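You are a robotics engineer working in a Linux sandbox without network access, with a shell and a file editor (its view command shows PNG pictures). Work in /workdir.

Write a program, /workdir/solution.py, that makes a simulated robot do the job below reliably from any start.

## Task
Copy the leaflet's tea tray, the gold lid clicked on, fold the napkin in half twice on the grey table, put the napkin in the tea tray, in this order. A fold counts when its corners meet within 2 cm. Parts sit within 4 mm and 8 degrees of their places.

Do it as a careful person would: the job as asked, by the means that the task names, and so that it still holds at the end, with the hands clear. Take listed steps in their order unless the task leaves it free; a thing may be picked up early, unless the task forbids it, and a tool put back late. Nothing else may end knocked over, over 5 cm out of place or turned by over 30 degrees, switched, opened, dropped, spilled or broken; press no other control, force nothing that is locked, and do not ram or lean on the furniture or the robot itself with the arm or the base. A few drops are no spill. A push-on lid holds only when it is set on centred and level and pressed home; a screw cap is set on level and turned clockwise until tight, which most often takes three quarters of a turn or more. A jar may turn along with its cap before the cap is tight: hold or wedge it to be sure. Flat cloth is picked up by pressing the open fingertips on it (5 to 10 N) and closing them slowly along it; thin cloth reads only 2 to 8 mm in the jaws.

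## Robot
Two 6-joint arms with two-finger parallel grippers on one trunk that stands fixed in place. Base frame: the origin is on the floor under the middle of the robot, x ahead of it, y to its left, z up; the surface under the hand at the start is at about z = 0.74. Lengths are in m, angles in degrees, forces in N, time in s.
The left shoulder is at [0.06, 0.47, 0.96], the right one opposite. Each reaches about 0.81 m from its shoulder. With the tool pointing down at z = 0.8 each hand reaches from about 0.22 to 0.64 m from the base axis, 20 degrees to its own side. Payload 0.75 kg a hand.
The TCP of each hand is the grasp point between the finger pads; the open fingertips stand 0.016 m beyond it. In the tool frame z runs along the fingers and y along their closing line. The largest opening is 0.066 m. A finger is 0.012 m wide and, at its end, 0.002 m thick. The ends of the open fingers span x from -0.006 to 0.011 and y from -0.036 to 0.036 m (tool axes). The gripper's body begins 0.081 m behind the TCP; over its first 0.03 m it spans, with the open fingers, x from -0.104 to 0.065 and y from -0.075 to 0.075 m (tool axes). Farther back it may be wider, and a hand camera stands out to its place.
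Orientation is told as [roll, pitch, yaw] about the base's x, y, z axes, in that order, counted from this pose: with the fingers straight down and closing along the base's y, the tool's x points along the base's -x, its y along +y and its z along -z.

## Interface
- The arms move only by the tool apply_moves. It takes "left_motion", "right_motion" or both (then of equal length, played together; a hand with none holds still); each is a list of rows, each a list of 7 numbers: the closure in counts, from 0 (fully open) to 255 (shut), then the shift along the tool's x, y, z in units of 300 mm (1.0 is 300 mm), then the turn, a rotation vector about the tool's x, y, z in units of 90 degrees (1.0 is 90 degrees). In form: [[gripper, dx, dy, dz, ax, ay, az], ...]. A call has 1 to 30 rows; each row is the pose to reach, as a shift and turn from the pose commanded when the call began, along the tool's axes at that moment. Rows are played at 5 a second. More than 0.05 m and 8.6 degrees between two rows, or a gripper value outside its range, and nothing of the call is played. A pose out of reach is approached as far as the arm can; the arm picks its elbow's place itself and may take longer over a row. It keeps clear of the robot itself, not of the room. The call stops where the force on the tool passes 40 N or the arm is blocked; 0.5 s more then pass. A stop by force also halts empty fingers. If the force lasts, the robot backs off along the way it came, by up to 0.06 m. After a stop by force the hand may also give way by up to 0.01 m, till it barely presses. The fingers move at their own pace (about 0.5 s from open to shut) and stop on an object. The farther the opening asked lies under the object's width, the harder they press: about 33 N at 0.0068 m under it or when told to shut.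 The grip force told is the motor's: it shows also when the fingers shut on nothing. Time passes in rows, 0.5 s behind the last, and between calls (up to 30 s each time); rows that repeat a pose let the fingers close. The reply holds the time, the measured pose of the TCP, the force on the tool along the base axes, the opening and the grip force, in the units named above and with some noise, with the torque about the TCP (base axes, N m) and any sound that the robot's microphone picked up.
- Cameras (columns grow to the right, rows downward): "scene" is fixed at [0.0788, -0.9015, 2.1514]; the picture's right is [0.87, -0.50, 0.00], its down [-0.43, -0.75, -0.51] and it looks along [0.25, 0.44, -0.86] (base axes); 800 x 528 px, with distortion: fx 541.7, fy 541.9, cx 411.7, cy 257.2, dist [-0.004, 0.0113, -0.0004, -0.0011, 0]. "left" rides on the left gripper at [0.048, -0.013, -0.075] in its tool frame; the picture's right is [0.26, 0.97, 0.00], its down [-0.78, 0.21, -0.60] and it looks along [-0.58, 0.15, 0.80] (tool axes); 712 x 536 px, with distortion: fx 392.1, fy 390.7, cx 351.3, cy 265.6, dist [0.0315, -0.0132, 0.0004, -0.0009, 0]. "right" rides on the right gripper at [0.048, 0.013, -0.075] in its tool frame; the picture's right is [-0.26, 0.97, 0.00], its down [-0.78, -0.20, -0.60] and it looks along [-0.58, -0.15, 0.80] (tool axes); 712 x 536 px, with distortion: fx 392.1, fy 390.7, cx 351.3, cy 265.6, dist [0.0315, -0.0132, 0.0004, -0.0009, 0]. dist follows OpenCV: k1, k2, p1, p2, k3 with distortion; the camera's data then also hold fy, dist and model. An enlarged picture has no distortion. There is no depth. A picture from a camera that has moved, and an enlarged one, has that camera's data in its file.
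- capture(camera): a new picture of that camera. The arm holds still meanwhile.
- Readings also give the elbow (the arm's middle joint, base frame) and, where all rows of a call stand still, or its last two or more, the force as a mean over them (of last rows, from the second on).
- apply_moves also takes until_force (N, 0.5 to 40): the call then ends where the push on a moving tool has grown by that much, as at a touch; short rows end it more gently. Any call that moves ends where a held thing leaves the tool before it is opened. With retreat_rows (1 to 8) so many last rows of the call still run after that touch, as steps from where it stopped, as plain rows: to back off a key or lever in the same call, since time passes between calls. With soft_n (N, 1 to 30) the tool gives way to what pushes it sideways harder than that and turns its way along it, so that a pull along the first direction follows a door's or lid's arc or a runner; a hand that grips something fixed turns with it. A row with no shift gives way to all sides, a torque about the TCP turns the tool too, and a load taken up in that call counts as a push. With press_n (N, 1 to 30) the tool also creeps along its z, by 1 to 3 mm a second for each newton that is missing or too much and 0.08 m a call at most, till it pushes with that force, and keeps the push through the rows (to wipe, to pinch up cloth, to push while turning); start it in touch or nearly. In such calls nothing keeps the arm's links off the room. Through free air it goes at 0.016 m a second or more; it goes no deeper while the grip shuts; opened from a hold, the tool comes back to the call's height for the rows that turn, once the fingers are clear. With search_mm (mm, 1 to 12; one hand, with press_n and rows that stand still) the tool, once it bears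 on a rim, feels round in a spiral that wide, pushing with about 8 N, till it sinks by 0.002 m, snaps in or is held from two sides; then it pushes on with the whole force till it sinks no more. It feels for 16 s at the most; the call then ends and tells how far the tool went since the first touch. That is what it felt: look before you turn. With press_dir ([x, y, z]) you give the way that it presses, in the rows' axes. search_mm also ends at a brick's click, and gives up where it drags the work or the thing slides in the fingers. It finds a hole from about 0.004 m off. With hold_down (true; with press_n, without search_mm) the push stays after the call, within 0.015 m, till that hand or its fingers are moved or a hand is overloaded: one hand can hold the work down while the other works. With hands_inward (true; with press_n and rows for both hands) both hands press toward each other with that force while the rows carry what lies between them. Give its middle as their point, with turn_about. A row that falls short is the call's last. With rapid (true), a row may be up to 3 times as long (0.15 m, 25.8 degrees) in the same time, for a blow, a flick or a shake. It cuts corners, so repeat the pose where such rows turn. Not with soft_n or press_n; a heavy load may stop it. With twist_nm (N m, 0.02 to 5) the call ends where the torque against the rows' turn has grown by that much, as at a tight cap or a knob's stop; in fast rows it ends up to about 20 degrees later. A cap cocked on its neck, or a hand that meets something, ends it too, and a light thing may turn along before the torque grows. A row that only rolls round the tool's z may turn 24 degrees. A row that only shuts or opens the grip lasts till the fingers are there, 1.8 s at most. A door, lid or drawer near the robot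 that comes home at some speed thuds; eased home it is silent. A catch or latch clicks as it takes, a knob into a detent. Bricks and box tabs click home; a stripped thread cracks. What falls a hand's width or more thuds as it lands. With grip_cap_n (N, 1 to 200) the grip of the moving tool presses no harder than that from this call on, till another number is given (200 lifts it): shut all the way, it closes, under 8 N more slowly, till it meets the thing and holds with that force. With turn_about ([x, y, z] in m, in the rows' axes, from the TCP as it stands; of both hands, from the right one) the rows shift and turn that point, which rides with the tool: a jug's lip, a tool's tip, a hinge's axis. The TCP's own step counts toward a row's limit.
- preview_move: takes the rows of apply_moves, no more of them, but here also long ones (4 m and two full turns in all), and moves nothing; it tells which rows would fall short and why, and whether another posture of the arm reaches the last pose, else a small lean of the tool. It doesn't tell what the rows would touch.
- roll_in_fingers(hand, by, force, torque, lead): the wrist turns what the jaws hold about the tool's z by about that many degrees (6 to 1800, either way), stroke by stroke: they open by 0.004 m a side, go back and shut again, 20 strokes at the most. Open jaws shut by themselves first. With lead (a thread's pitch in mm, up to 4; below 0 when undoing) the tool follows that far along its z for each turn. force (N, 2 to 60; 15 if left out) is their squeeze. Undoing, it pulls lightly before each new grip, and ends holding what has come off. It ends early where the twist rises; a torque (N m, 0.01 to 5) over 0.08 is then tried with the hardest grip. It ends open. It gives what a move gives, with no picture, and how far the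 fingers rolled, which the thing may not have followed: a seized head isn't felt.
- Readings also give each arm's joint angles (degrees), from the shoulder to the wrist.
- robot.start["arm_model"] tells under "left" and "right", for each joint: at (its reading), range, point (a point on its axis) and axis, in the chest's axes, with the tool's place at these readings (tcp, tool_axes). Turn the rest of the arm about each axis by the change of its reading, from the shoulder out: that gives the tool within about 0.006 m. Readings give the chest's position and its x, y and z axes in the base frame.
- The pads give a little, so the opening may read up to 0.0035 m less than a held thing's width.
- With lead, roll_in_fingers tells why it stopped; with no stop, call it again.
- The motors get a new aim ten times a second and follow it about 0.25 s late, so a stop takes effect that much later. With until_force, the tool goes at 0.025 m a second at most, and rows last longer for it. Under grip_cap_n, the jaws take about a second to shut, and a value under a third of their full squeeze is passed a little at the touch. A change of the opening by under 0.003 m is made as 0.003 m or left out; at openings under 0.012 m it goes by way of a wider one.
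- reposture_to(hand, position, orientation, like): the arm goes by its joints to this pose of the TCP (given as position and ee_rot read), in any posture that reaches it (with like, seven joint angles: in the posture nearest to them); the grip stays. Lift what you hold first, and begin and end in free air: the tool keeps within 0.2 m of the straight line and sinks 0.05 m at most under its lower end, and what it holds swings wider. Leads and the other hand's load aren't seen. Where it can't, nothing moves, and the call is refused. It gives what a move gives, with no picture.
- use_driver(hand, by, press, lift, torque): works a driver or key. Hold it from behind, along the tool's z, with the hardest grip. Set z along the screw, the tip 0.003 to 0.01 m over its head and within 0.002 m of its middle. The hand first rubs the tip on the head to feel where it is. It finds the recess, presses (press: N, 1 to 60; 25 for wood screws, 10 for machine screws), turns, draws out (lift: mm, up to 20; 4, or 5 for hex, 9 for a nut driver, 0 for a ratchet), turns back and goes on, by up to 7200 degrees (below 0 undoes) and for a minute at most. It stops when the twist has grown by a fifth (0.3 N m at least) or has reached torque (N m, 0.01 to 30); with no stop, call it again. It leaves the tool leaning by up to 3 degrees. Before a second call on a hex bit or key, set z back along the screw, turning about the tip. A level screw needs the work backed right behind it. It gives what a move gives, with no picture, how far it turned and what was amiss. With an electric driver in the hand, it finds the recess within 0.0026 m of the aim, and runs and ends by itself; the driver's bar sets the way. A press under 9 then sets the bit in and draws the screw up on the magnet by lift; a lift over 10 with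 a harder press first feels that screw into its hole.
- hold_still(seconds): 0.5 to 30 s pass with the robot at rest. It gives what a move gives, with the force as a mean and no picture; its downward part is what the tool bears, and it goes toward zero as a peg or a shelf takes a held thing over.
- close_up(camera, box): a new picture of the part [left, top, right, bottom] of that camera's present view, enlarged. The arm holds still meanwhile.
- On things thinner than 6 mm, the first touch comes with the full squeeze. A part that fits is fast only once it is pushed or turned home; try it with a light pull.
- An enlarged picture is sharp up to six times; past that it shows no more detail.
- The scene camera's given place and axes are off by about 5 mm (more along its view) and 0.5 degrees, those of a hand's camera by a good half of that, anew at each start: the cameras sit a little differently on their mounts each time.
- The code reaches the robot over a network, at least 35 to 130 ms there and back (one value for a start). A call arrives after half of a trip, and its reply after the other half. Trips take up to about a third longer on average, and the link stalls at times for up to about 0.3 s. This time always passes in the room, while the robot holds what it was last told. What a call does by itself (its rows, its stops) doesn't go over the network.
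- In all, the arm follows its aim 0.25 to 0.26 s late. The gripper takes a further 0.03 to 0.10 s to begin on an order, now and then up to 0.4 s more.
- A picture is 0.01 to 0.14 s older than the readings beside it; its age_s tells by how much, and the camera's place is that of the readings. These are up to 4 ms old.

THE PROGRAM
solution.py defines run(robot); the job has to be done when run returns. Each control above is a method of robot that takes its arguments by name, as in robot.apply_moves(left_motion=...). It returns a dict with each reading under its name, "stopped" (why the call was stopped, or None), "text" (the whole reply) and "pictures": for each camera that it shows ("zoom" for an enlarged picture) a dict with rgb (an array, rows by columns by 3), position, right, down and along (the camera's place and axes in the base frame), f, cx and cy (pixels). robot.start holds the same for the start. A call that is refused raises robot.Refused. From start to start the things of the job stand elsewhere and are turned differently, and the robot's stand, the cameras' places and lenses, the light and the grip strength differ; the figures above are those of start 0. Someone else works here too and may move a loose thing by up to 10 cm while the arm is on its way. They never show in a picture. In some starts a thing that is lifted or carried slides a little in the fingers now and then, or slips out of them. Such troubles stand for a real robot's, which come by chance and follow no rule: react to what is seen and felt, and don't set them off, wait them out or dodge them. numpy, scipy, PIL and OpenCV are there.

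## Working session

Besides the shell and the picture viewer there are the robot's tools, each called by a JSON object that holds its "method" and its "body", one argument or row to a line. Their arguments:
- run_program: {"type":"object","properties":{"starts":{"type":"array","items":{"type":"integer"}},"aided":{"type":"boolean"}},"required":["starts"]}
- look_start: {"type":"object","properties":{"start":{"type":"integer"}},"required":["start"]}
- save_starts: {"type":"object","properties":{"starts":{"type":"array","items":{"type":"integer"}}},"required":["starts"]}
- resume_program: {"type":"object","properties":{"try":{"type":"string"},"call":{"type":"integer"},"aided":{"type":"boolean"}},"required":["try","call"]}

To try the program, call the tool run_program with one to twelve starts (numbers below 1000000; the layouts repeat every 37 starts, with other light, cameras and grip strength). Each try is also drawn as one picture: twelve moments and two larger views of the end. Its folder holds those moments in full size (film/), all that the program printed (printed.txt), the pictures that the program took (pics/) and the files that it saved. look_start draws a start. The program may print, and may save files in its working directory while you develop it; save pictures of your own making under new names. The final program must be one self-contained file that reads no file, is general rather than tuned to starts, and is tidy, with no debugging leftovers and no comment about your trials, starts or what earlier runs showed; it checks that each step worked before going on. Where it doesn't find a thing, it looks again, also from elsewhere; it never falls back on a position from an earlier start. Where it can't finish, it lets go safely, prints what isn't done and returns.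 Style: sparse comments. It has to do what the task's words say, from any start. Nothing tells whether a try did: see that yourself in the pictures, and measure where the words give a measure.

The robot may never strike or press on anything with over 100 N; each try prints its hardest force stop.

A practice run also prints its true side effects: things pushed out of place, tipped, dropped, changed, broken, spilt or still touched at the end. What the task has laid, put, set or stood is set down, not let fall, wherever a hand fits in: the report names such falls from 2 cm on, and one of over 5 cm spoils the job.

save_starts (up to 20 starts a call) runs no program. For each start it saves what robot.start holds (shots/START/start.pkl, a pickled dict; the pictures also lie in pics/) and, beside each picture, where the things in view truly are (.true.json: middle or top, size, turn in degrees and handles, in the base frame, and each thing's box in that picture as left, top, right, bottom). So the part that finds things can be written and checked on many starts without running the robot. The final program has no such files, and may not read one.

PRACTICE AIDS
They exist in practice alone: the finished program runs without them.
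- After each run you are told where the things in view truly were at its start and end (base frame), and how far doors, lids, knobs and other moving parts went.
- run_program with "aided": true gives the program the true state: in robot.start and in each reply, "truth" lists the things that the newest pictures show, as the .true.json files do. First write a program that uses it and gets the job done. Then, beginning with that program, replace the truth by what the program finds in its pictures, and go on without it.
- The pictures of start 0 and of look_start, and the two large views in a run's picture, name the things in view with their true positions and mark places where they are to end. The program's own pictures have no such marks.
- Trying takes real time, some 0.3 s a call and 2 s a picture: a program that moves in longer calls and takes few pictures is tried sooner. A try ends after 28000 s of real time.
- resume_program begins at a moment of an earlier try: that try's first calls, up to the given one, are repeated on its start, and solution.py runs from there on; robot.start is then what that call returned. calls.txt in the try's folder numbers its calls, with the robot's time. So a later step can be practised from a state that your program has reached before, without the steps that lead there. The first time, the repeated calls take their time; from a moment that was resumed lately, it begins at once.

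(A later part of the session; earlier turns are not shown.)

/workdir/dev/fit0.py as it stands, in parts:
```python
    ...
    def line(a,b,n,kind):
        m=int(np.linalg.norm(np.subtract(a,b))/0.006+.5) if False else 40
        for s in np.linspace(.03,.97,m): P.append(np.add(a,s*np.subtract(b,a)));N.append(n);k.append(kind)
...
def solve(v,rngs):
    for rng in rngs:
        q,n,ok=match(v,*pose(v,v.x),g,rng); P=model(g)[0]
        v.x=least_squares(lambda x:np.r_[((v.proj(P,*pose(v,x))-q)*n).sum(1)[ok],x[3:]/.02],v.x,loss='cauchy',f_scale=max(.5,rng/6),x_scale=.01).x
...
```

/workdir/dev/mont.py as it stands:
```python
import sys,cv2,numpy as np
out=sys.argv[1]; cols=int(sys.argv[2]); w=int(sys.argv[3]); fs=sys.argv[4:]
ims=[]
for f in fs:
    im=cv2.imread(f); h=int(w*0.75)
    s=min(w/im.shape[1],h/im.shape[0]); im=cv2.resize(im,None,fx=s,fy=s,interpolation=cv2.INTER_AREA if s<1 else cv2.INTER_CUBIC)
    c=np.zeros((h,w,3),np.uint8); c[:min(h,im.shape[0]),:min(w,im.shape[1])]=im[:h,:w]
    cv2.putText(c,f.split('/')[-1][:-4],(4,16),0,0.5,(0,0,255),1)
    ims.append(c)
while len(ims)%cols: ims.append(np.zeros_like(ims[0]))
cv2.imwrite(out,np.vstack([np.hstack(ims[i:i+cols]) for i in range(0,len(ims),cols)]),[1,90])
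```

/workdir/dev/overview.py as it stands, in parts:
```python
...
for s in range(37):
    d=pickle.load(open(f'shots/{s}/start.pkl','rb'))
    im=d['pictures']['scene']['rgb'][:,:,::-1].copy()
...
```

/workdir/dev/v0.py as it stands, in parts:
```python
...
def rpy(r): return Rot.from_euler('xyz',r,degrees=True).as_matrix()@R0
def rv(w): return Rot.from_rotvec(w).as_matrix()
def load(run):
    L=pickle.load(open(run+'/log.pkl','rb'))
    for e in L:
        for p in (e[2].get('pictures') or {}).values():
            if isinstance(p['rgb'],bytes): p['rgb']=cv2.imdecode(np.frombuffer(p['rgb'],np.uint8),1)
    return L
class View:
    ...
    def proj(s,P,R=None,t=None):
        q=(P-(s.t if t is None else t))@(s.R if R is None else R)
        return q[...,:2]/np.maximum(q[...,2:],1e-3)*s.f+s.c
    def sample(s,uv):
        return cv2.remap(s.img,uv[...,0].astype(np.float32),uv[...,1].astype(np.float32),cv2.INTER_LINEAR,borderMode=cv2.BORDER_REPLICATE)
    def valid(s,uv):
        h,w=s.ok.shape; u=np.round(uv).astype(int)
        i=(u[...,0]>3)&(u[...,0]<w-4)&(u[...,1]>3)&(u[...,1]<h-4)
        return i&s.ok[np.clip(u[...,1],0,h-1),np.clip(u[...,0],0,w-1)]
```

```bash
cd /workdir; cat > dev/fr2.py <<'E'
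import sys; sys.path.insert(0,'dev')
from v0 import *; from kin import *
np.set_printoptions(precision=2,suppress=True,linewidth=220)
for run in ('runs/006_start3','runs/006_start12'):
  L=load(run)
  for h in ('left','right'):
    prev=None; D=[];grp=0
    for e in L:
        if len(e)==5 and h in e[4]:
            st=e[2]; q=ik(h,np.array(st[h+'_position']),rpy(st[h+'_ee_rot'])); qc=ik(h,*e[4][h])
            if prev is not None:
                if abs(q-prev).max()>.35 and len(e[1].get('left_motion',[]))>3: grp+=1
                D.append((grp,np.degrees(q),np.degrees(q-prev),np.degrees(qc-q)))
            prev=q
    for g in (1,2,3):
        d=[x for x in D if x[0]==g]
        if not d: continue
        q,dq,e=(np.array([x[i] for x in d]) for i in (1,2,3))
        hi=np.array([np.median(e[(dq[:,j]>.3),j]) for j in range(6)]); lo=np.array([np.median(e[(dq[:,j]<-.3),j]) for j in range(6)])
        sd=np.array([np.std(np.r_[e[dq[:,j]>.3,j]-hi[j],e[dq[:,j]<-.3,j]-lo[j]]) for j in range(6)])
        print(run[-7:],h[0],q.mean(0).round(),'sag',(hi+lo)/2,'band',(hi-lo)/2,'sd',sd)
E
python3 dev/fr2.py;  python3 dev/mont.py dev/m.jpg 4 400 $(ls runs/006_start12/pics/*.png | tail -n +4)
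```

```text
_start3 l [-16. -10. 135.  -0.  57.   5.] sag [ 0.04 -0.52 -0.44 -0.04 -0.01  0.04] band [0.33 0.39 0.42 0.19 0.2  0.42] sd [0.16 0.13 0.14 0.13 0.18 0.25]
_start3 l [-21.  35.  73.   1.  44.  -2.] sag [-0.05 -1.33 -0.49 -0.09 -0.25 -0.01] band [0.11 0.82 0.48 0.11 0.15 0.26] sd [0.13 0.07 0.17 0.2  0.2  0.2 ]
_start3 l [-38.  21.  94.  -0.  67.   1.] sag [-0.06 -1.01 -0.46  0.01 -0.11 -0.15] band [0.28 0.73 0.49 0.18 0.13 0.32] sd [0.08 0.12 0.2  0.12 0.18 0.17]
_start3 r [11. 25. 94. -0. 62. 11.] sag [-0.01 -1.08 -0.48  0.03  0.09  0.07] band [0.13 0.71 0.54 0.14 0.09 0.32] sd [0.08 0.13 0.2  0.15 0.16 0.18]
_start3 r [ -1.  25.  95.  -0.  62. -61.] sag [ 0.01 -0.97 -0.62  0.01  0.05  0.07] band [0.18 0.7  0.5  0.21 0.08 0.29] sd [0.08 0.12 0.2  0.16 0.23 0.2 ]
_start3 r [52. 31. 86. -0. 66.  2.] sag [-0.07 -1.15 -0.54  0.03 -0.   -0.13] band [0.18 0.78 0.5  0.23 0.25 0.33] sd [0.14 0.09 0.19 0.13 0.2  0.19]
start12 l [-16. -11. 136.  -0.  56.   4.] sag [-0.08 -0.47 -0.52  0.02  0.05 -0.07] band [0.32 0.36 0.5  0.22 0.22 0.33] sd [0.15 0.1  0.09 0.13 0.18 0.22]
start12 l [-22.  35.  73.   1.  44.  -2.] sag [ 0.06 -1.28 -0.53 -0.07 -0.2  -0.  ] band [0.14 0.73 0.36 0.21 0.14 0.18] sd [0.11 0.11 0.24 0.23 0.25 0.29]
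start12 l [-38.  21.  94.  -0.  66.   2.] sag [-0.04 -1.04 -0.49  0.02 -0.13 -0.13] band [0.14 0.7  0.5  0.16 0.16 0.31] sd [0.09 0.09 0.19 0.15 0.17 0.18]
start12 r [23. 31. 85.  0. 66. 23.] sag [ 0.01 -1.09 -0.51 -0.06 -0.03  0.05] band [0.19 0.71 0.46 0.12 0.14 0.25] sd [0.13 0.1  0.16 0.14 0.17 0.16]
start12 r [ 11.  25.  94.  -0.  63. -49.] sag [ 0.01 -0.96 -0.67  0.04  0.08  0.04] band [0.22 0.74 0.47 0.12 0.1  0.39] sd [0.09 0.1  0.16 0.13 0.19 0.2 ]
start12 r [52. 29. 87. -0. 66.  2.] sag [-0.02 -1.04 -0.71 -0.01  0.08  0.02] band [0.19 0.72 0.52 0.15 0.08 0.37] sd [0.09 0.12 0.2  0.14 0.24 0.14]
```

View /workdir/dev/m.jpg

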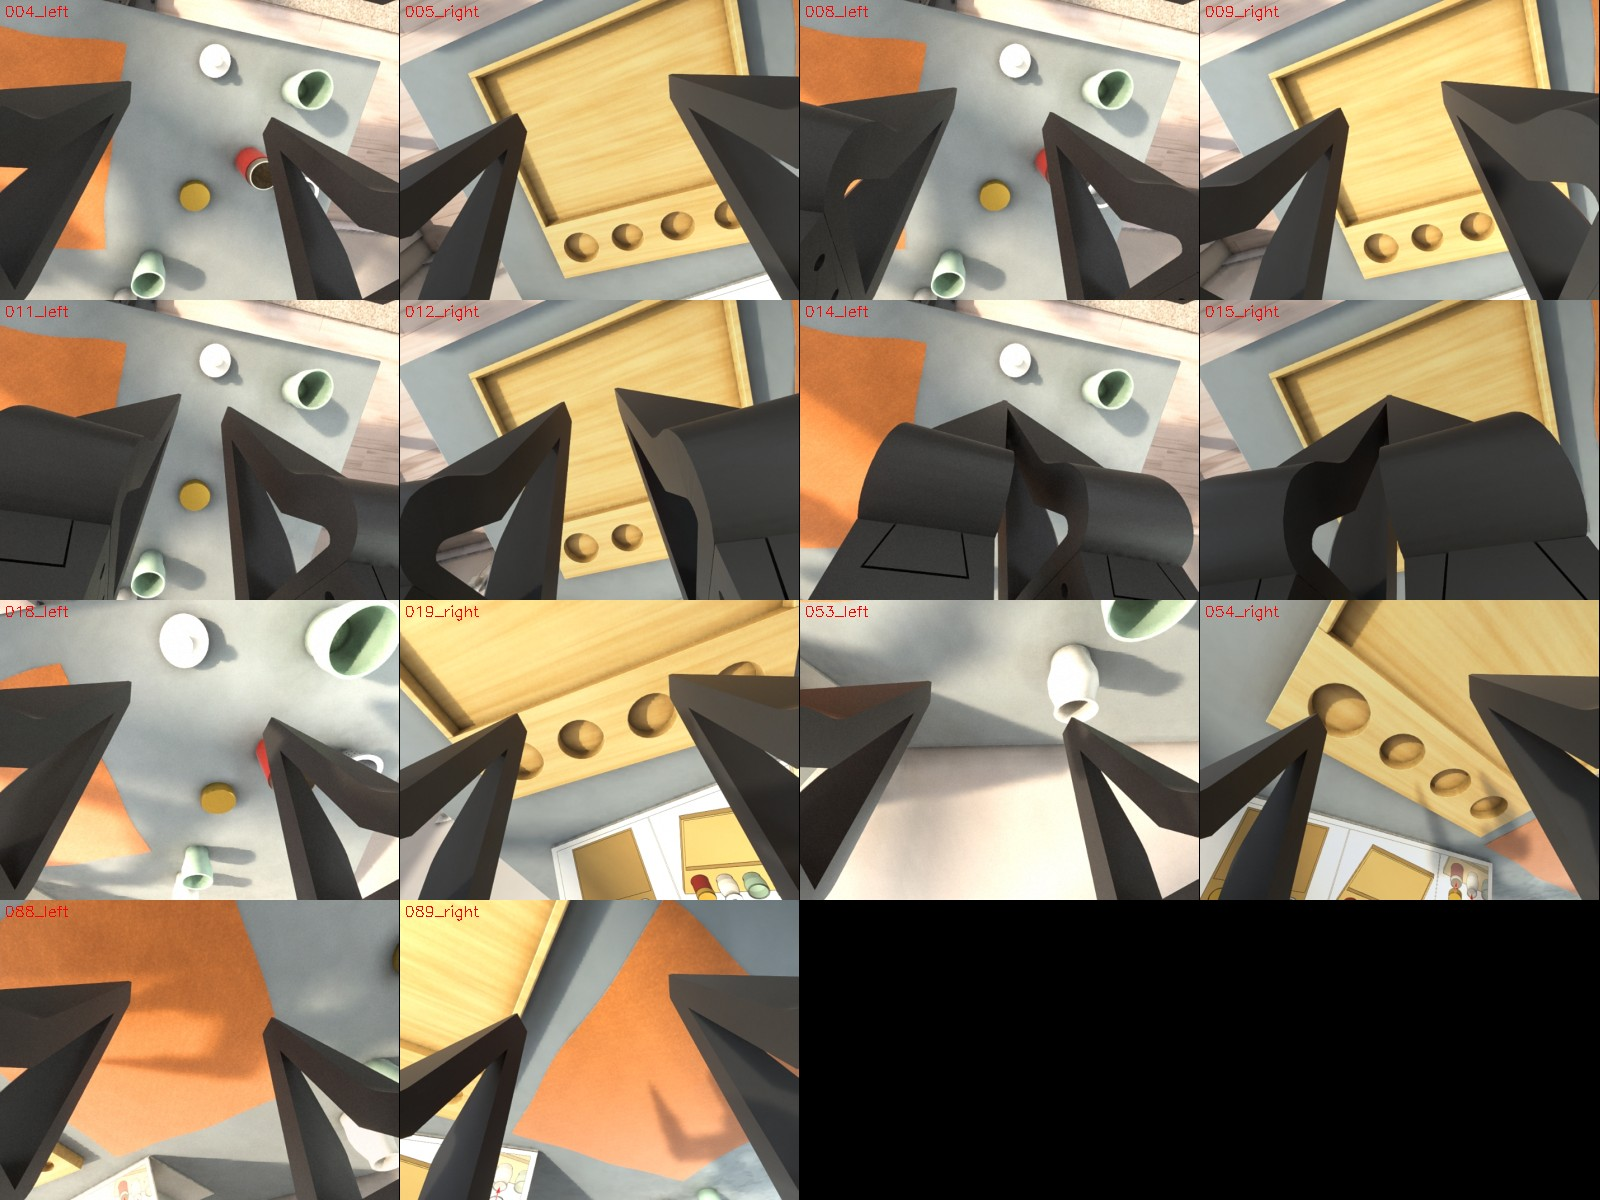

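```bash
cd /workdir; cat > dev/fg.py <<'E'
import sys; sys.path.insert(0,'dev')
from v0 import *
L=load('runs/006_start3'); ims=[]
for e in L[:16]:
    if e[0]=='capture':
        for h,p in e[2]['pictures'].items():
            v=View(p); st=e[3]; Rt=rpy(st[h+'_ee_rot']); pt=np.array(st[h+'_position'])
            print(h,st[h+'_opening'],v.f,v.c,np.round(Rt.T@(v.t-pt),4),np.round(Rt.T@v.R,3).T.tolist())
            if h=='right':
                im=(255*(v.rgb[:,:,::-1]/255.)**.5).astype(np.uint8).copy()
                for x in range(0,712,50): cv2.line(im,(x,0),(x,6),(0,0,255)); cv2.putText(im,str(x),(x-10,18),0,.35,(0,0,255))
                for x in range(0,536,50): cv2.line(im,(0,x),(6,x),(0,0,255)); cv2.putText(im,str(x),(8,x+4),0,.35,(0,0,255))
                o=st[h+'_opening']/2
                for P in ([0,0,0],[0,o,.016],[0,-o,.016],[0,o,0],[0,-o,0]):
                    cv2.circle(im,tuple(int(a) for a in v.proj(pt+Rt@P)),3,(0,0,255),-1)
                ims.append(im)
cv2.imwrite('dev/m.jpg',np.vstack([np.hstack(ims[:2]),np.hstack(ims[2:4])]))
import json
for s in range(0,37,4):
    d=pickle.load(open(f'shots/{s}/start.pkl','rb'))
    for h in ('left','right'):
        p=d['pictures'][h]; v=View(p); Rt=rpy(d[h+'_ee_rot']); pt=np.array(d[h+'_position'])
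        print(s,h,p['rgb'].shape,v.f,v.c,p['dist'],np.round(Rt.T@(v.t-pt),4),np.round(Rt.T@v.R,3).T.tolist()[2])
E
python3 dev/fg.py
```

```text
left 0.066 392.1 [351.3 265.6] [ 0.0483 -0.0132 -0.0749] [[0.256, 0.967, -0.001], [-0.775, 0.204, -0.597], [-0.577, 0.154, 0.802]]
right 0.066 392.1 [351.3 265.6] [ 0.049   0.0136 -0.0752] [[-0.256, 0.967, -0.0], [-0.776, -0.206, -0.596], [-0.577, -0.152, 0.803]]
left 0.0439 392.1 [351.3 265.6] [ 0.0485 -0.0127 -0.075 ] [[0.256, 0.967, -0.001], [-0.776, 0.204, -0.597], [-0.577, 0.153, 0.802]]
right 0.0439 392.1 [351.3 265.6] [ 0.0491  0.0136 -0.0751] [[-0.256, 0.967, 0.0], [-0.776, -0.205, -0.597], [-0.577, -0.153, 0.802]]
left 0.0221 392.1 [351.3 265.6] [ 0.0485 -0.0127 -0.0748] [[0.255, 0.967, -0.001], [-0.776, 0.204, -0.597], [-0.577, 0.153, 0.802]]
right 0.0221 392.1 [351.3 265.6] [ 0.049   0.0136 -0.0753] [[-0.256, 0.967, -0.001], [-0.776, -0.206, -0.596], [-0.576, -0.152, 0.803]]
left 0.0 392.1 [351.3 265.6] [ 0.0486 -0.0127 -0.0748] [[0.255, 0.967, -0.0], [-0.775, 0.204, -0.598], [-0.578, 0.153, 0.802]]
right 0.0 392.1 [351.3 265.6] [ 0.0489  0.0135 -0.0752] [[-0.256, 0.967, 0.0], [-0.775, -0.205, -0.597], [-0.577, -0.153, 0.802]]
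0 left (536, 712, 3) 392.1 [351.3 265.6] [ 0.0315 -0.0132  0.0004 -0.0009  0.    ] [ 0.0482 -0.013  -0.0751] [-0.576, 0.152, 0.803]
0 right (536, 712, 3) 392.1 [351.3 265.6] [ 0.0315 -0.0132  0.0004 -0.0009  0.    ] [ 0.049   0.0139 -0.0755] [-0.576, -0.154, 0.803]
4 left (536, 712, 3) 392.1 [351.3 265.6] [ 0.0315 -0.0132  0.0004 -0.0009  0.    ] [ 0.0484 -0.013  -0.0752] [-0.577, 0.153, 0.802]
4 right (536, 712, 3) 392.1 [351.3 265.6] [ 0.0315 -0.0132  0.0004 -0.0009  0.    ] [ 0.0483  0.0138 -0.0757] [-0.576, -0.154, 0.803]
8 left (536, 712, 3) 392.1 [351.3 265.6] [ 0.0315 -0.0132  0.0004 -0.0009  0.    ] [ 0.0479 -0.013  -0.075 ] [-0.576, 0.155, 0.802]
8 right (536, 712, 3) 392.1 [351.3 265.6] [ 0.0315 -0.0132  0.0004 -0.0009  0.    ] [ 0.0492  0.0124 -0.0751] [-0.577, -0.153, 0.802]
12 left (536, 712, 3) 392.1 [351.3 265.6] [ 0.0315 -0.0132  0.0004 -0.0009  0.    ] [ 0.048  -0.0131 -0.075 ] [-0.577, 0.152, 0.802]
12 right (536, 712, 3) 392.1 [351.3 265.6] [ 0.0315 -0.0132  0.0004 -0.0009  0.    ] [ 0.0493  0.0128 -0.0755] [-0.577, -0.153, 0.802]
16 left (536, 712, 3) 392.1 [351.3 265.6] [ 0.0315 -0.0132  0.0004 -0.0009  0.    ] [ 0.0485 -0.0129 -0.075 ] [-0.577, 0.152, 0.803]
16 right (536, 712, 3) 392.1 [351.3 265.6] [ 0.0315 -0.0132  0.0004 -0.0009  0.    ] [ 0.0484  0.0141 -0.0753] [-0.577, -0.153, 0.803]
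20 left (536, 712, 3) 392.1 [351.3 265.6] [ 0.0315 -0.0132  0.0004 -0.0009  0.    ] [ 0.048  -0.0128 -0.0749] [-0.577, 0.152, 0.803]
20 right (536, 712, 3) 392.1 [351.3 265.6] [ 0.0315 -0.0132  0.0004 -0.0009  0.    ] [ 0.0483  0.0115 -0.0758] [-0.575, -0.153, 0.804]
24 left (536, 712, 3) 392.1 [351.3 265.6] [ 0.0315 -0.0132  0.0004 -0.0009  0.    ] [ 0.0481 -0.0131 -0.0748] [-0.575, 0.153, 0.804]
24 right (536, 712, 3) 392.1 [351.3 265.6] [ 0.0315 -0.0132  0.0004 -0.0009  0.    ] [ 0.0492  0.0132 -0.0752] [-0.575, -0.152, 0.804]
28 left (536, 712, 3) 392.1 [351.3 265.6] [ 0.0315 -0.0132  0.0004 -0.0009  0.    ] [ 0.0481 -0.013  -0.0748] [-0.577, 0.153, 0.802]
28 right (536, 712, 3) 392.1 [351.3 265.6] [ 0.0315 -0.0132  0.0004 -0.0009  0.    ] [ 0.0478  0.0134 -0.0754] [-0.578, -0.154, 0.802]
32 left (536, 712, 3) 392.1 [351.3 265.6] [ 0.0315 -0.0132  0.0004 -0.0009  0.    ] [ 0.0483 -0.0131 -0.0752] [-0.578, 0.151, 0.802]
32 right (536, 712, 3) 392.1 [351.3 265.6] [ 0.0315 -0.0132  0.0004 -0.0009  0.    ] [ 0.049   0.0137 -0.0757] [-0.578, -0.154, 0.801]
36 left (536, 712, 3) 392.1 [351.3 265.6] [ 0.0315 -0.0132  0.0004 -0.0009  0.    ] [ 0.0484 -0.0131 -0.0751] [-0.576, 0.152, 0.803]
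36 right (536, 712, 3) 392.1 [351.3 265.6] [ 0.0315 -0.0132  0.0004 -0.0009  0.    ] [ 0.0479  0.0139 -0.0753] [-0.575, -0.154, 0.803]
```

View /workdir/dev/m.jpg

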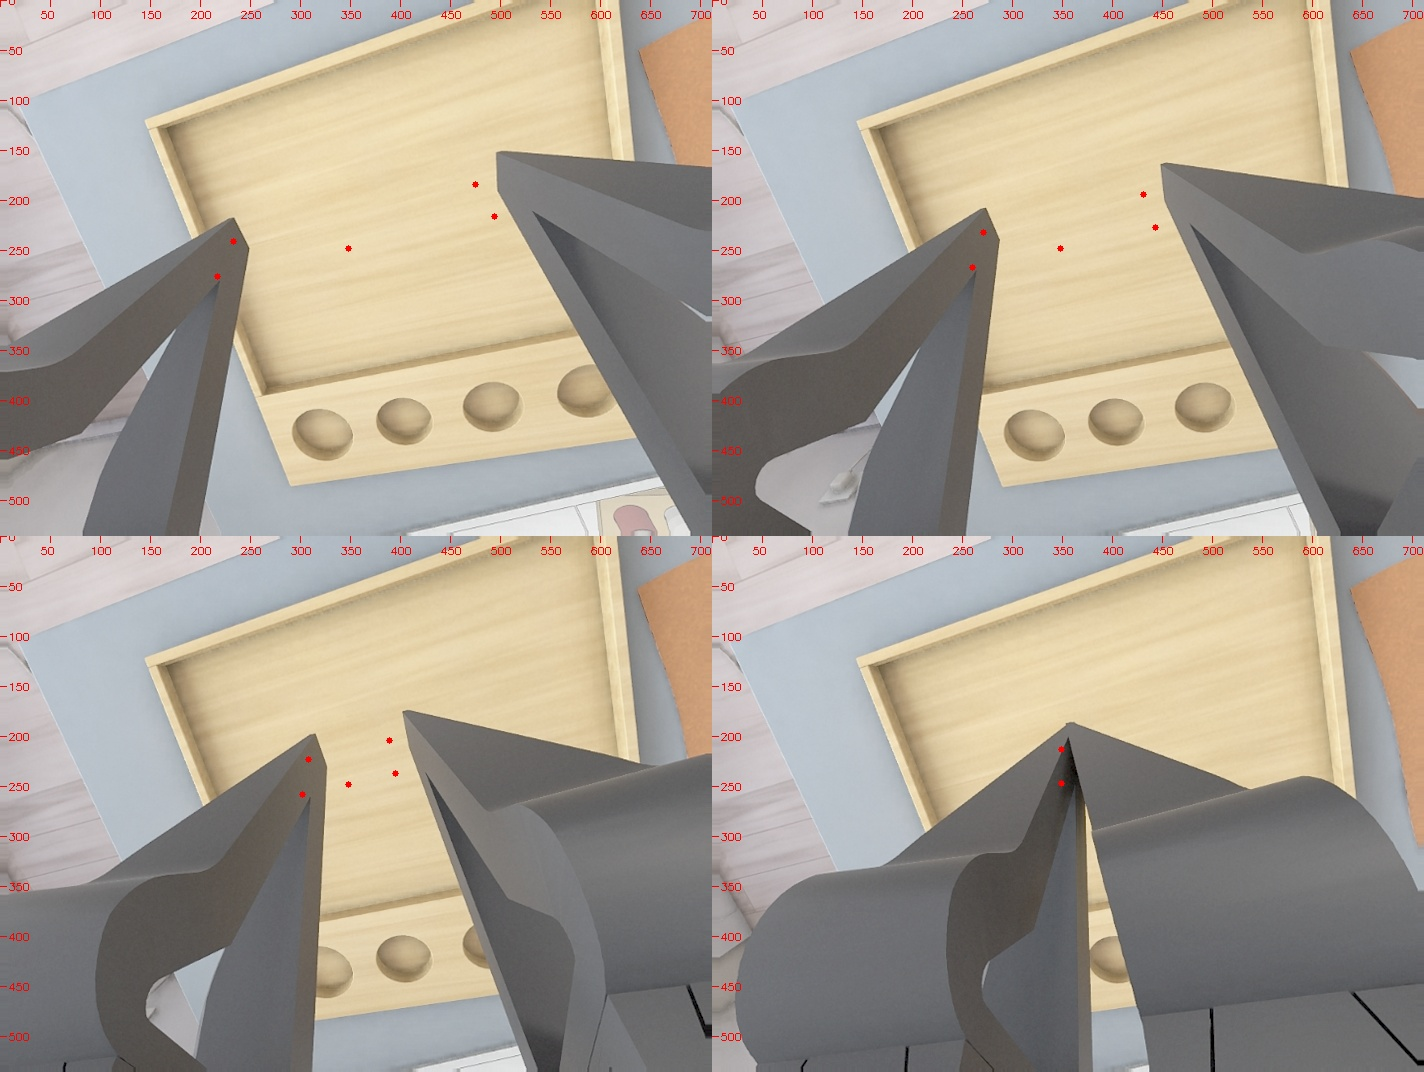

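```bash
cd /workdir; cat > dev/fg2.py <<'E'
import sys; sys.path.insert(0,'dev')
from v0 import *; from kin import *
np.set_printoptions(precision=2,suppress=True,linewidth=220)
for run in ('runs/005_start1','runs/006_start12'):
  for e in load(run):
    if e[0]=='capture':
        for h,p in e[2]['pictures'].items():
            v=View(p); st=e[3]; Rt=rpy(st[h+'_ee_rot']); pt=np.array(st[h+'_position'])
            pf,Rf=fk(h,jq(h,st))
            print(h,st[h+'_ee_rot'],1000*Rt.T@(v.t-pt),'fk-read',(pf-pt)*1000,np.degrees(Rot.from_matrix(Rf@Rt.T).as_rotvec()),e[2]['taken'],p['age_s'],st['time'])
E
python3 dev/fg2.py | cut -c1-150 | sed -n '1~2p'
```

```text
right [0.9, 20.2, 0.4] [ 48.2   11.82 -75.43] fk-read [ 0.05  0.13 -0.2 ] [-0.01  0.    0.03]  0.032 2.4
right [-0.1, 20.4, -0.1] [ 48.27  12.04 -75.53] fk-read [-0.4   0.14 -0.21] [-0.05  0.09  0.02]  0.026 4.8
right [-0.3, -0.3, -0.2] [ 48.15  11.64 -75.42] fk-read [0.04 0.42 0.36] [ 0.06 -0.04  0.07]  0.031 7.6
right [0.1, -0.3, 0.3] [ 48.24  11.79 -75.53] fk-read [-0.03 -0.35 -0.22] [-0.01  0.01 -0.  ]  0.035 10.2
right [0.6, -0.2, 90.5] [ 49.24  12.72 -75.04] fk-read [-0.32  0.1  -0.74] [-0.08  0.01  0.1 ]  0.019 14.6
right [-0.2, -0.5, -45.2] [ 47.12  12.23 -75.36] fk-read [ 0.17 -0.19 -0.1 ] [-0.03  0.01  0.03]  0.039 20.2
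right [0.2, -0.1, 0.2] [ 47.83  11.53 -75.44] fk-read [-0.38 -0.05 -0.36] [-0.01  0.1   0.09]  0.035 25.8
right [0.3, -19.9, -0.3] [ 47.54  11.63 -75.32] fk-read [ 0.27  0.06 -0.06] [0.01 0.07 0.03]  0.02 28.8
right [-0.5, 0.3, 0.1] [ 47.97  11.62 -75.55] fk-read [ 0.04 -0.11 -0.13] [ 0.05 -0.01  0.11]  0.026 32.4
left [-0.1, 19.5, 0.0] [ 48.11 -12.43 -75.02] fk-read [-0.19  0.14  0.11] [ 0.04  0.06 -0.07]  0.032 69.7
left [0.4, 20.9, 0.1] [ 48.32 -13.04 -74.98] fk-read [-0.39 -0.31 -0.01] [-0.06  0.05 -0.09]  0.043 4.3
left [0.4, 20.9, 0.1] [ 48.41 -12.94 -74.95] fk-read [-0.38  0.19 -0.01] [-0.06  0.05  0.01]  0.016 6.4
left [0.4, 20.9, 0.1] [ 48.18 -13.05 -74.61] fk-read [-0.38  0.09 -0.51] [-0.06  0.05  0.01]  0.04 8.9
left [0.4, 20.8, 0.1] [ 48.14 -13.05 -74.66] fk-read [-0.15 -0.06 -0.12] [-0.1   0.06  0.01]  0.033 11.0
left [-0.2, 0.9, -20.1] [ 48.09 -12.63 -74.91] fk-read [-0.36  0.22 -0.24] [ 0.08  0.07 -0.15]  0.016 13.1
left [-0.1, -28.3, -19.6] [ 47.83 -12.68 -74.8 ] fk-read [0.37 0.58 0.12] [ 0.04 -0.03 -0.07]  0.018 41.1
left [-0.1, 1.7, -39.8] [ 47.98 -12.58 -75.19] fk-read [-0.07  0.12  0.08] [-0.03  0.02 -0.06]  0.02 69.2
```

```bash
cd /workdir; cat > dev/fg3.py <<'E'
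import sys; sys.path.insert(0,'dev')
from v0 import *
from scipy.optimize import least_squares
from scipy.sparse import lil_matrix
np.set_printoptions(precision=2,suppress=True,linewidth=220)
MR={h:Rot.from_matrix(np.array([[.256*s,.967,0],[-.7755,.205*s,-.597],[-.577,.153*s,.802]]).T).as_matrix() for h,s in (('left',1),('right',-1))}
MP={'left':np.array([.048,-.013,-.075]),'right':np.array([.048,.013,-.075])}
G=[]
for s in range(37):
    d=pickle.load(open(f'shots/{s}/start.pkl','rb'))
    for h in MR: G.append([h,[(View(d['pictures'][h]),0.066)],np.zeros(6),s])
for s in (3,12):
    for e in load(f'runs/006_start{s}')[:16]:
        if e[0]=='capture':
            for h,p in e[2]['pictures'].items():
                if e[3][h+'_opening']>.01: G[2*s+(h=='right')][1].append((View(p),e[3][h+'_opening']))
# xa,xb,y0,z0,thick,E1(x,y at z=-.02),E2(x,y at z=-.03)
g=np.array([.0075,-.0045,0,.016,.0015,.012,.02,-.013,.002])
def model(g,o):
    xa,xb,y0,z0,th=g[:5]; P=[];T=[];S=[]
    for sg in (1,-1):
        m=np.array([1,sg,1]); off=np.array([0,o/2,0])
        for a,b,n,lo,hi in (([xb,y0,z0],[xa,y0,z0],8,.15,.85),([xa,y0+th,z0],[g[5],g[6],-.02],20,.04,.75),([g[7],g[8],-.03],[xb,y0,z0],24,0,.96)):
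            a=(np.array(a)+off)*m; b=(np.array(b)+off)*m
            P.append(a+np.linspace(lo,hi,n)[:,None]*(b-a)); T.append(np.tile((b-a)*sg,(n,1)))
    return np.vstack(P),np.vstack(T)
def pose(h,x): return rv(x[:3])@MR[h],MP[h]+x[3:]
def match(v,R,t,o,rng):
    P,T=model(g,o); uv=v.proj(P,R,t); tt=v.proj(P+1e-3*T,R,t)-uv; n=np.c_[tt[:,1],-tt[:,0]]; n/=np.linalg.norm(n,axis=1)[:,None]
    s=np.arange(-rng-1,rng+1.1,.5); S=uv[:,None]+s[None,:,None]*n[:,None]
    y=v.sample(S).mean(2); Gd=-(y[:,:-4]-y[:,4:])*v.valid(S)[:,2:-2]
    j=np.clip(Gd.argmax(1),1,Gd.shape[1]-2); i=np.arange(len(j)); a,b,c=Gd[i,j-1],Gd[i,j],Gd[i,j+1]
    d=s[2:-2][j]+.25*(a-c)/np.minimum(a-2*b+c,-1e-6)*(b>=np.maximum(a,c))
    return uv+d[:,None]*n,n,(b>15)&v.valid(uv)
pr=np.array([1/.006]*3+[1/.002]*3)
def resid(gr,M,g,x): return np.concatenate([((v.proj(model(g,o)[0],*pose(gr[0],x))-q)*n).sum(1)*ok for (v,o),(q,n,ok) in zip(gr[1],M)]+[x*pr*.5])
for rng in (40,30,20,12,6,4,3,3):
    MM=[[match(v,*pose(gr[0],gr[2]),o,rng) for v,o in gr[1]] for gr in G]
    for it in range(4):
        H=np.zeros((9,9)); b=np.zeros(9); keep=[]; al=[]
        for gr,M in zip(G,MM):
            r=resid(gr,M,g,gr[2]); w=1/(1+(r/max(.5,rng/5))**2); w[-6:]=1
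            Jg=np.array([(resid(gr,M,g+1e-6*e,gr[2])-r)/1e-6 for e in np.eye(9)]).T; Jx=np.array([(resid(gr,M,g,gr[2]+1e-6*e)-r)/1e-6 for e in np.eye(6)]).T
            A=np.linalg.inv(Jx.T*w@Jx); B=Jx.T*w@Jg; c=Jx.T*w@r
            H+=Jg.T*w@Jg-B.T@A@B; b+=Jg.T*w@r-B.T@A@c; keep.append((A,B,c)); al.append(abs(r[r!=0]))
        dg=-np.linalg.solve(H+np.eye(9)*1e3,b); g=g+dg
        for gr,(A,B,c) in zip(G,keep): gr[2]=gr[2]-A@(c+B@dg)
    print(rng,g*1000,np.median(np.concatenate(al)))
for h in MR:
    X=np.array([gr[2] for gr in G if gr[0]==h])*np.r_[[57.3]*3,[1000]*3]; print(h,'mean',X.mean(0),'sd',X.std(0),'max',abs(X).max(0))
print(G[7][2]*1000,G[25][2]*1000)
E
time python3 dev/fg3.py
```

```text
40 [  8.91  -1.02  -0.05  16.66   2.41  16.09  18.51 -17.25   4.33] 0.24075197038534224
30 [  8.59  -1.17  -0.16  14.99   2.39  15.72  17.12 -17.59   4.44] 0.11222530274769824
20 [  8.57  -1.18  -0.14  14.88   2.4   15.7   17.1  -17.43   4.38] 0.09079578675504107
12 [  8.56  -1.21  -0.12  14.94   2.39  15.72  17.06 -17.41   4.38] 0.07909713610619894
6 [  8.55  -1.22  -0.11  14.97   2.37  15.73  17.03 -17.39   4.37] 0.07442561056982194
4 [  8.55  -1.23  -0.1   14.98   2.36  15.72  17.04 -17.39   4.38] 0.07409387589879741
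3 [  8.55  -1.23  -0.1   14.98   2.37  15.73  17.03 -17.39   4.37] 0.0725407555220037
3 [  8.55  -1.23  -0.1   14.98   2.37  15.73  17.03 -17.39   4.37] 0.07306430576854334
left mean [-0.2  -0.03 -0.1  -0.15  0.09  0.24] sd [0.17 0.14 0.16 2.1  1.55 2.98] max [0.61 0.32 0.38 4.22 3.8  6.15]
right mean [-0.01  0.01  0.1   0.15 -0.01 -0.24] sd [0.17 0.16 0.18 2.62 1.94 2.79] max [0.45 0.4  0.57 5.77 4.93 6.81]
[-0.39  3.77  3.16  1.03 -3.66  1.44] [-1.26 -2.6  -0.26 -4.   -0.31  2.16]
real	0m7.984s
user	0m7.669s
sys	0m0.737s
```

```bash
cd /workdir; mkdir -p src; cat > src/a_kin.py <<'E'
import cv2
import numpy as np
from scipy.optimize import least_squares
from scipy.spatial.transform import Rotation

UP = np.array([0.0, 0.0, 1.0])
DOWN_AXES = np.diag([-1.0, 1.0, -1.0])
SHOULDER = {"left": np.array([0.06, 0.47, 0.96]), "right": np.array([0.06, -0.47, 0.96])}
UPPER_ARM, FOREARM, HAND = np.array([0.0595, 0.0, 0.3]), 0.3, 0.2
JOINT_LOW = np.radians([-170, -100, 14, -170, 8, -170])
JOINT_HIGH = np.radians([170, 68, 172, 170, 122, 170])
FULL_OPENING = 0.066


class Trouble(Exception):
    """A step did not work."""


def norm(v):
    return np.linalg.norm(v, axis=-1)


def unit(v):
    return v / (norm(v)[..., None] + 1e-12)


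def at(xy, z):
    return np.array([xy[0], xy[1], z])


def turn(vector):
    return cv2.Rodrigues(np.asarray(vector, float))[0]


def turn_vector(matrix):
    return Rotation.from_matrix(matrix).as_rotvec()


def about_y(a):
    return turn([0, a, 0])


def about_z(a):
    return turn([0, 0, a])


def hand_axes(heading, lean=0.0, spin=0.0):
    """Tool axes with the fingers leaning from straight down toward the heading (degrees)."""
    a, b, c = np.radians([heading, lean, spin])
    return about_z(a) @ about_y(-b) @ about_z(c) @ DOWN_AXES


def forward(side, q):
    upper = about_z(q[0]) @ about_y(q[1])
    fore = upper @ about_y(q[2])
    axes = fore @ about_z(q[3]) @ about_y(q[4]) @ about_z(q[5])
    return SHOULDER[side] + upper @ UPPER_ARM + FOREARM * fore[:, 2] + HAND * axes[:, 2], axes


def inverse(side, place, axes):
    wrist = place - HAND * axes[:, 2] - SHOULDER[side]
    span, upper, crook = norm(wrist), norm(UPPER_ARM), np.arctan2(UPPER_ARM[0], UPPER_ARM[2])
    rise = np.arccos(np.clip((upper ** 2 + span ** 2 - FOREARM ** 2) / (2 * upper * span), -1, 1))
    bend = np.arccos(np.clip((span ** 2 - upper ** 2 - FOREARM ** 2) / (2 * upper * FOREARM), -1, 1))
    q = [np.arctan2(wrist[1], wrist[0]), np.arctan2(norm(wrist[:2]), wrist[2]) - rise - crook, bend + crook]
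    m = (about_z(q[0]) @ about_y(q[1] + q[2])).T @ axes
    return np.array(q + [np.arctan2(m[1, 2], m[0, 2]), np.arccos(np.clip(m[2, 2], -1, 1)), np.arctan2(m[2, 1], -m[2, 0])])


def joint_slack(q):
    """How far each joint's aim lies from the joint under gravity, and the half width of its friction band."""
    upper, fore, hand = np.sin([q[1] + 0.196, q[1] + q[2], q[1] + q[2] + q[4]])
    shoulder = 0.92 * upper + 0.6 * fore + 0.14 * hand
    sag = [0, -shoulder, -0.6 * fore - 0.1 * hand, 0, -0.4 * hand, 0]
    band = [0.26, 0.1 + 0.57 * abs(shoulder), 0.52, 0.2, 0.2, 0.35]
    return np.radians(sag), np.radians(band)
E
cat > src/c_arm.py <<'E'


class Arm:
    """One arm, moved in true coordinates, with its joints' sag and friction fed forward."""

    STILL = np.radians([0.025, 0.025, 0.035, 0.08, 0.08, 0.25])

    def __init__(self, robot, readings, side):
        self.robot, self.readings, self.side = robot, readings, side
        self.bias = np.zeros(6)
        self.grip = 0
        self.load = np.zeros(6)
        self.aim = None
        self.guess_aim()

    def read(self, name):
        return self.readings[f"{self.side}_{name}"]

    def joints(self):
        axes = Rotation.from_euler("xyz", self.read("ee_rot"), degrees=True).as_matrix() @ DOWN_AXES
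        return inverse(self.side, np.array(self.read("position")), axes)

    def pose(self):
        return forward(self.side, self.joints() + self.bias)

    def guess_aim(self):
        q = self.joints()
        self.aim, self.synced = q + joint_slack(q)[0], False

    def reaches(self, place, axes, margin=0.0):
        q = inverse(self.side, place, axes) - self.bias
        span = norm(place - HAND * axes[:, 2] - SHOULDER[self.side])
        return span < 0.6 - margin and np.all(q > JOINT_LOW) and np.all(q < JOINT_HIGH)

    def note(self, reply):
        self.readings.update(reply)
        return reply

    def resync(self):
        """Makes the commanded pose known again; only in free air."""
        self.guess_aim()
        place, axes = forward(self.side, self.aim)
        angles = Rotation.from_matrix(axes @ DOWN_AXES).as_euler("xyz", degrees=True)
        like = self.read("joint angles")
        self.note(self.robot.reposture_to(hand=self.side, position=place.tolist(), orientation=angles.tolist(), like=like))
        self.synced = True

    def line(self, stops, step=0.034):
        """Poses along straight lines through the stops, one a row, slowing into the last."""
        place, axes = self.pose()
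        poses = []
        for i, (goal, goal_axes) in enumerate(stops):
            swing = turn_vector(goal_axes @ axes.T)
            length = max(norm(goal - place) / step, np.degrees(norm(swing)) / 6)
            count = int(np.ceil(length + 1e-6))
            shares = np.arange(1, count + 1) / count
            if i == len(stops) - 1 and norm(goal - place) / count > 0.004:
                shares = np.r_[shares[:-1], 1 - 0.4 / count, 1 - 0.1 / count, 1]
            poses += [(place + s * (goal - place), turn(s * swing) @ axes) for s in shares]
            place, axes = goal, goal_axes
        return poses

    def aims_for(self, poses):
        q = self.joints()
        sag, band = joint_slack(q)
        lead = self.aim - q - sag
        excess = lead - np.clip(lead, -band, band)
        lead = (lead - excess) / band
        aims, anchor = [], q
        for place, axes in poses:
            goal = inverse(self.side, place, axes) - self.bias
            moving = abs(goal - anchor) > self.STILL
            lead = np.where(moving, np.sign(goal - anchor), lead)
            anchor = np.where(moving, goal, anchor)
            sag, band = joint_slack(goal)
            aims.append(goal + sag + band * lead + excess * (len(poses) < 5))
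        return aims

    def rows_for(self, aims, grips):
        place, axes = forward(self.side, self.aim)
        rows = []
        for aim, grip in zip(aims, grips):
            p, r = forward(self.side, aim)
            rows.append([float(grip), *(axes.T @ (p - place) / 0.3), *(turn_vector(axes.T @ r) / (np.pi / 2))])
        return rows

    def move(self, *stops, step=0.034, **options):
        return play({self: self.aims_for(self.line(stops, step))}, **options)

    def settle(self, place, axes, within=0.0005, tries=4):
        for _ in range(tries):
            if norm(self.pose()[0] - place) < within and norm(turn_vector(axes @ self.pose()[1].T)) < 0.012:
                break
            self.move((place, axes), step=0.012)
        return norm(self.pose()[0] - place)

    def set_opening(self, opening, rows=1, **options):
        self.grip = float(np.clip(255 * (1 - opening / FULL_OPENING), 0, 255))
        return play({self: [self.aim] * rows}, **options)


def play(plans, **options):
    """Plays joint aims, a row each, for one arm or both."""
    count = max(len(aims) for aims in plans.values())
    for begin in range(0, count, 30):
        parts = {arm: [aims[min(i, len(aims) - 1)] for i in range(begin, min(begin + 30, count))] for arm, aims in plans.items()}
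        rows = {f"{arm.side}_motion": arm.rows_for(aims, [arm.grip] * len(aims)) for arm, aims in parts.items()}
        first = next(iter(plans))
        reply = first.note(first.robot.apply_moves(**rows, **options))
        for arm, aims in parts.items():
            arm.aim = aims[-1]
            if reply["stopped"]:
                arm.guess_aim()
        if reply["stopped"]:
            break
    return reply
E
cat > dev/rec.py <<'E'


import pickle
class Recorder:
    def __init__(s,robot):
        s.r=robot; s.start=robot.start; s.Refused=robot.Refused; s.last=dict(robot.start); s.log=[]; s.truth=robot.start.get('truth'); s.n=0
        s.add('start',{},robot.start)
    def add(s,name,kw,r):
        d=dict(r); d['pictures']={c:dict(p,rgb=cv2.imencode('.png',p['rgb'])[1].tobytes()) for c,p in (r.get('pictures') or {}).items()}
        s.log.append((name,kw,d,{k:v for k,v in s.last.items() if k not in('pictures','text','truth','arm_model')}))
    def __getattr__(s,name):
        def f(**kw):
            s.n+=1
            r=getattr(s.r,name)(**kw); s.add(name,kw,r)
            if 'left_position' in r: s.last=r
            if r.get('truth'): s.truth=r['truth']
            if r.get('stopped'): print('   call',s.n,'STOPPED',r['stopped'])
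            for k in r:
                if 'sound' in k or 'heard' in k: print('   call',s.n,k,r[k])
            return r
        return f
    def mark(s,tag,data): s.log.append(('mark',tag,{'data':data},{}))
    def save(s): pickle.dump(s.log,open('log.pkl','wb'))
def run(robot):
    rec=Recorder(robot)
    try: main(rec)
    finally: rec.save()
E
cat > dev/t_ctl.py <<'E'
def main(robot):
    np.set_printoptions(precision=1,suppress=True)
    p=robot.start['pictures']['scene']; Rc=np.array([p['right'],p['down'],p['along']])
    for t in robot.truth:
        if 'box' in t and t['name'] not in('napkin','tea tray','tea tray leaflet'):
            b=t['box']; c=np.array([b[0]+b[2],b[1]+b[3]])/2
            robot.close_up(camera='scene',box=[int(c[0]-60),int(c[1]-40),int(c[0]+60),int(c[1]+40)])
    rd=dict(robot.start); A=Arm(robot,rd,'right'); A.resync(); rng=np.random.default_rng(1)
    for base,ax in (([.55,-.42,.87],hand_axes(0)),([.36,-.05,.87],hand_axes(50)),([.55,-.3,.87],hand_axes(80))):
        A.move((np.array(base),ax)); print('big',(A.pose()[0]-base)*1000)
        for k in range(5):
            goal=base+rng.normal(size=3)*[.002,.005,.001,.01,.003][k]; s=''
            for i in range(4):
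                A.move((goal,ax),step=.012); e=(A.pose()[0]-goal)*1000; s+=str(e)
                if norm(e)<.4: break
            print(s,np.degrees(turn_vector(A.pose()[1]@ax.T)))
            if k%2==0:
                s='   down'
                for dz in (.015,.025,.035):
                    g=goal-[0,0,dz]; A.move((g,ax),step=.004); s+=str((A.pose()[0]-g)*1000)
                print(s); A.move((goal,ax))
E
cat src/a_kin.py src/c_arm.py dev/rec.py dev/t_ctl.py > solution.py
```

```text
(no output)
```

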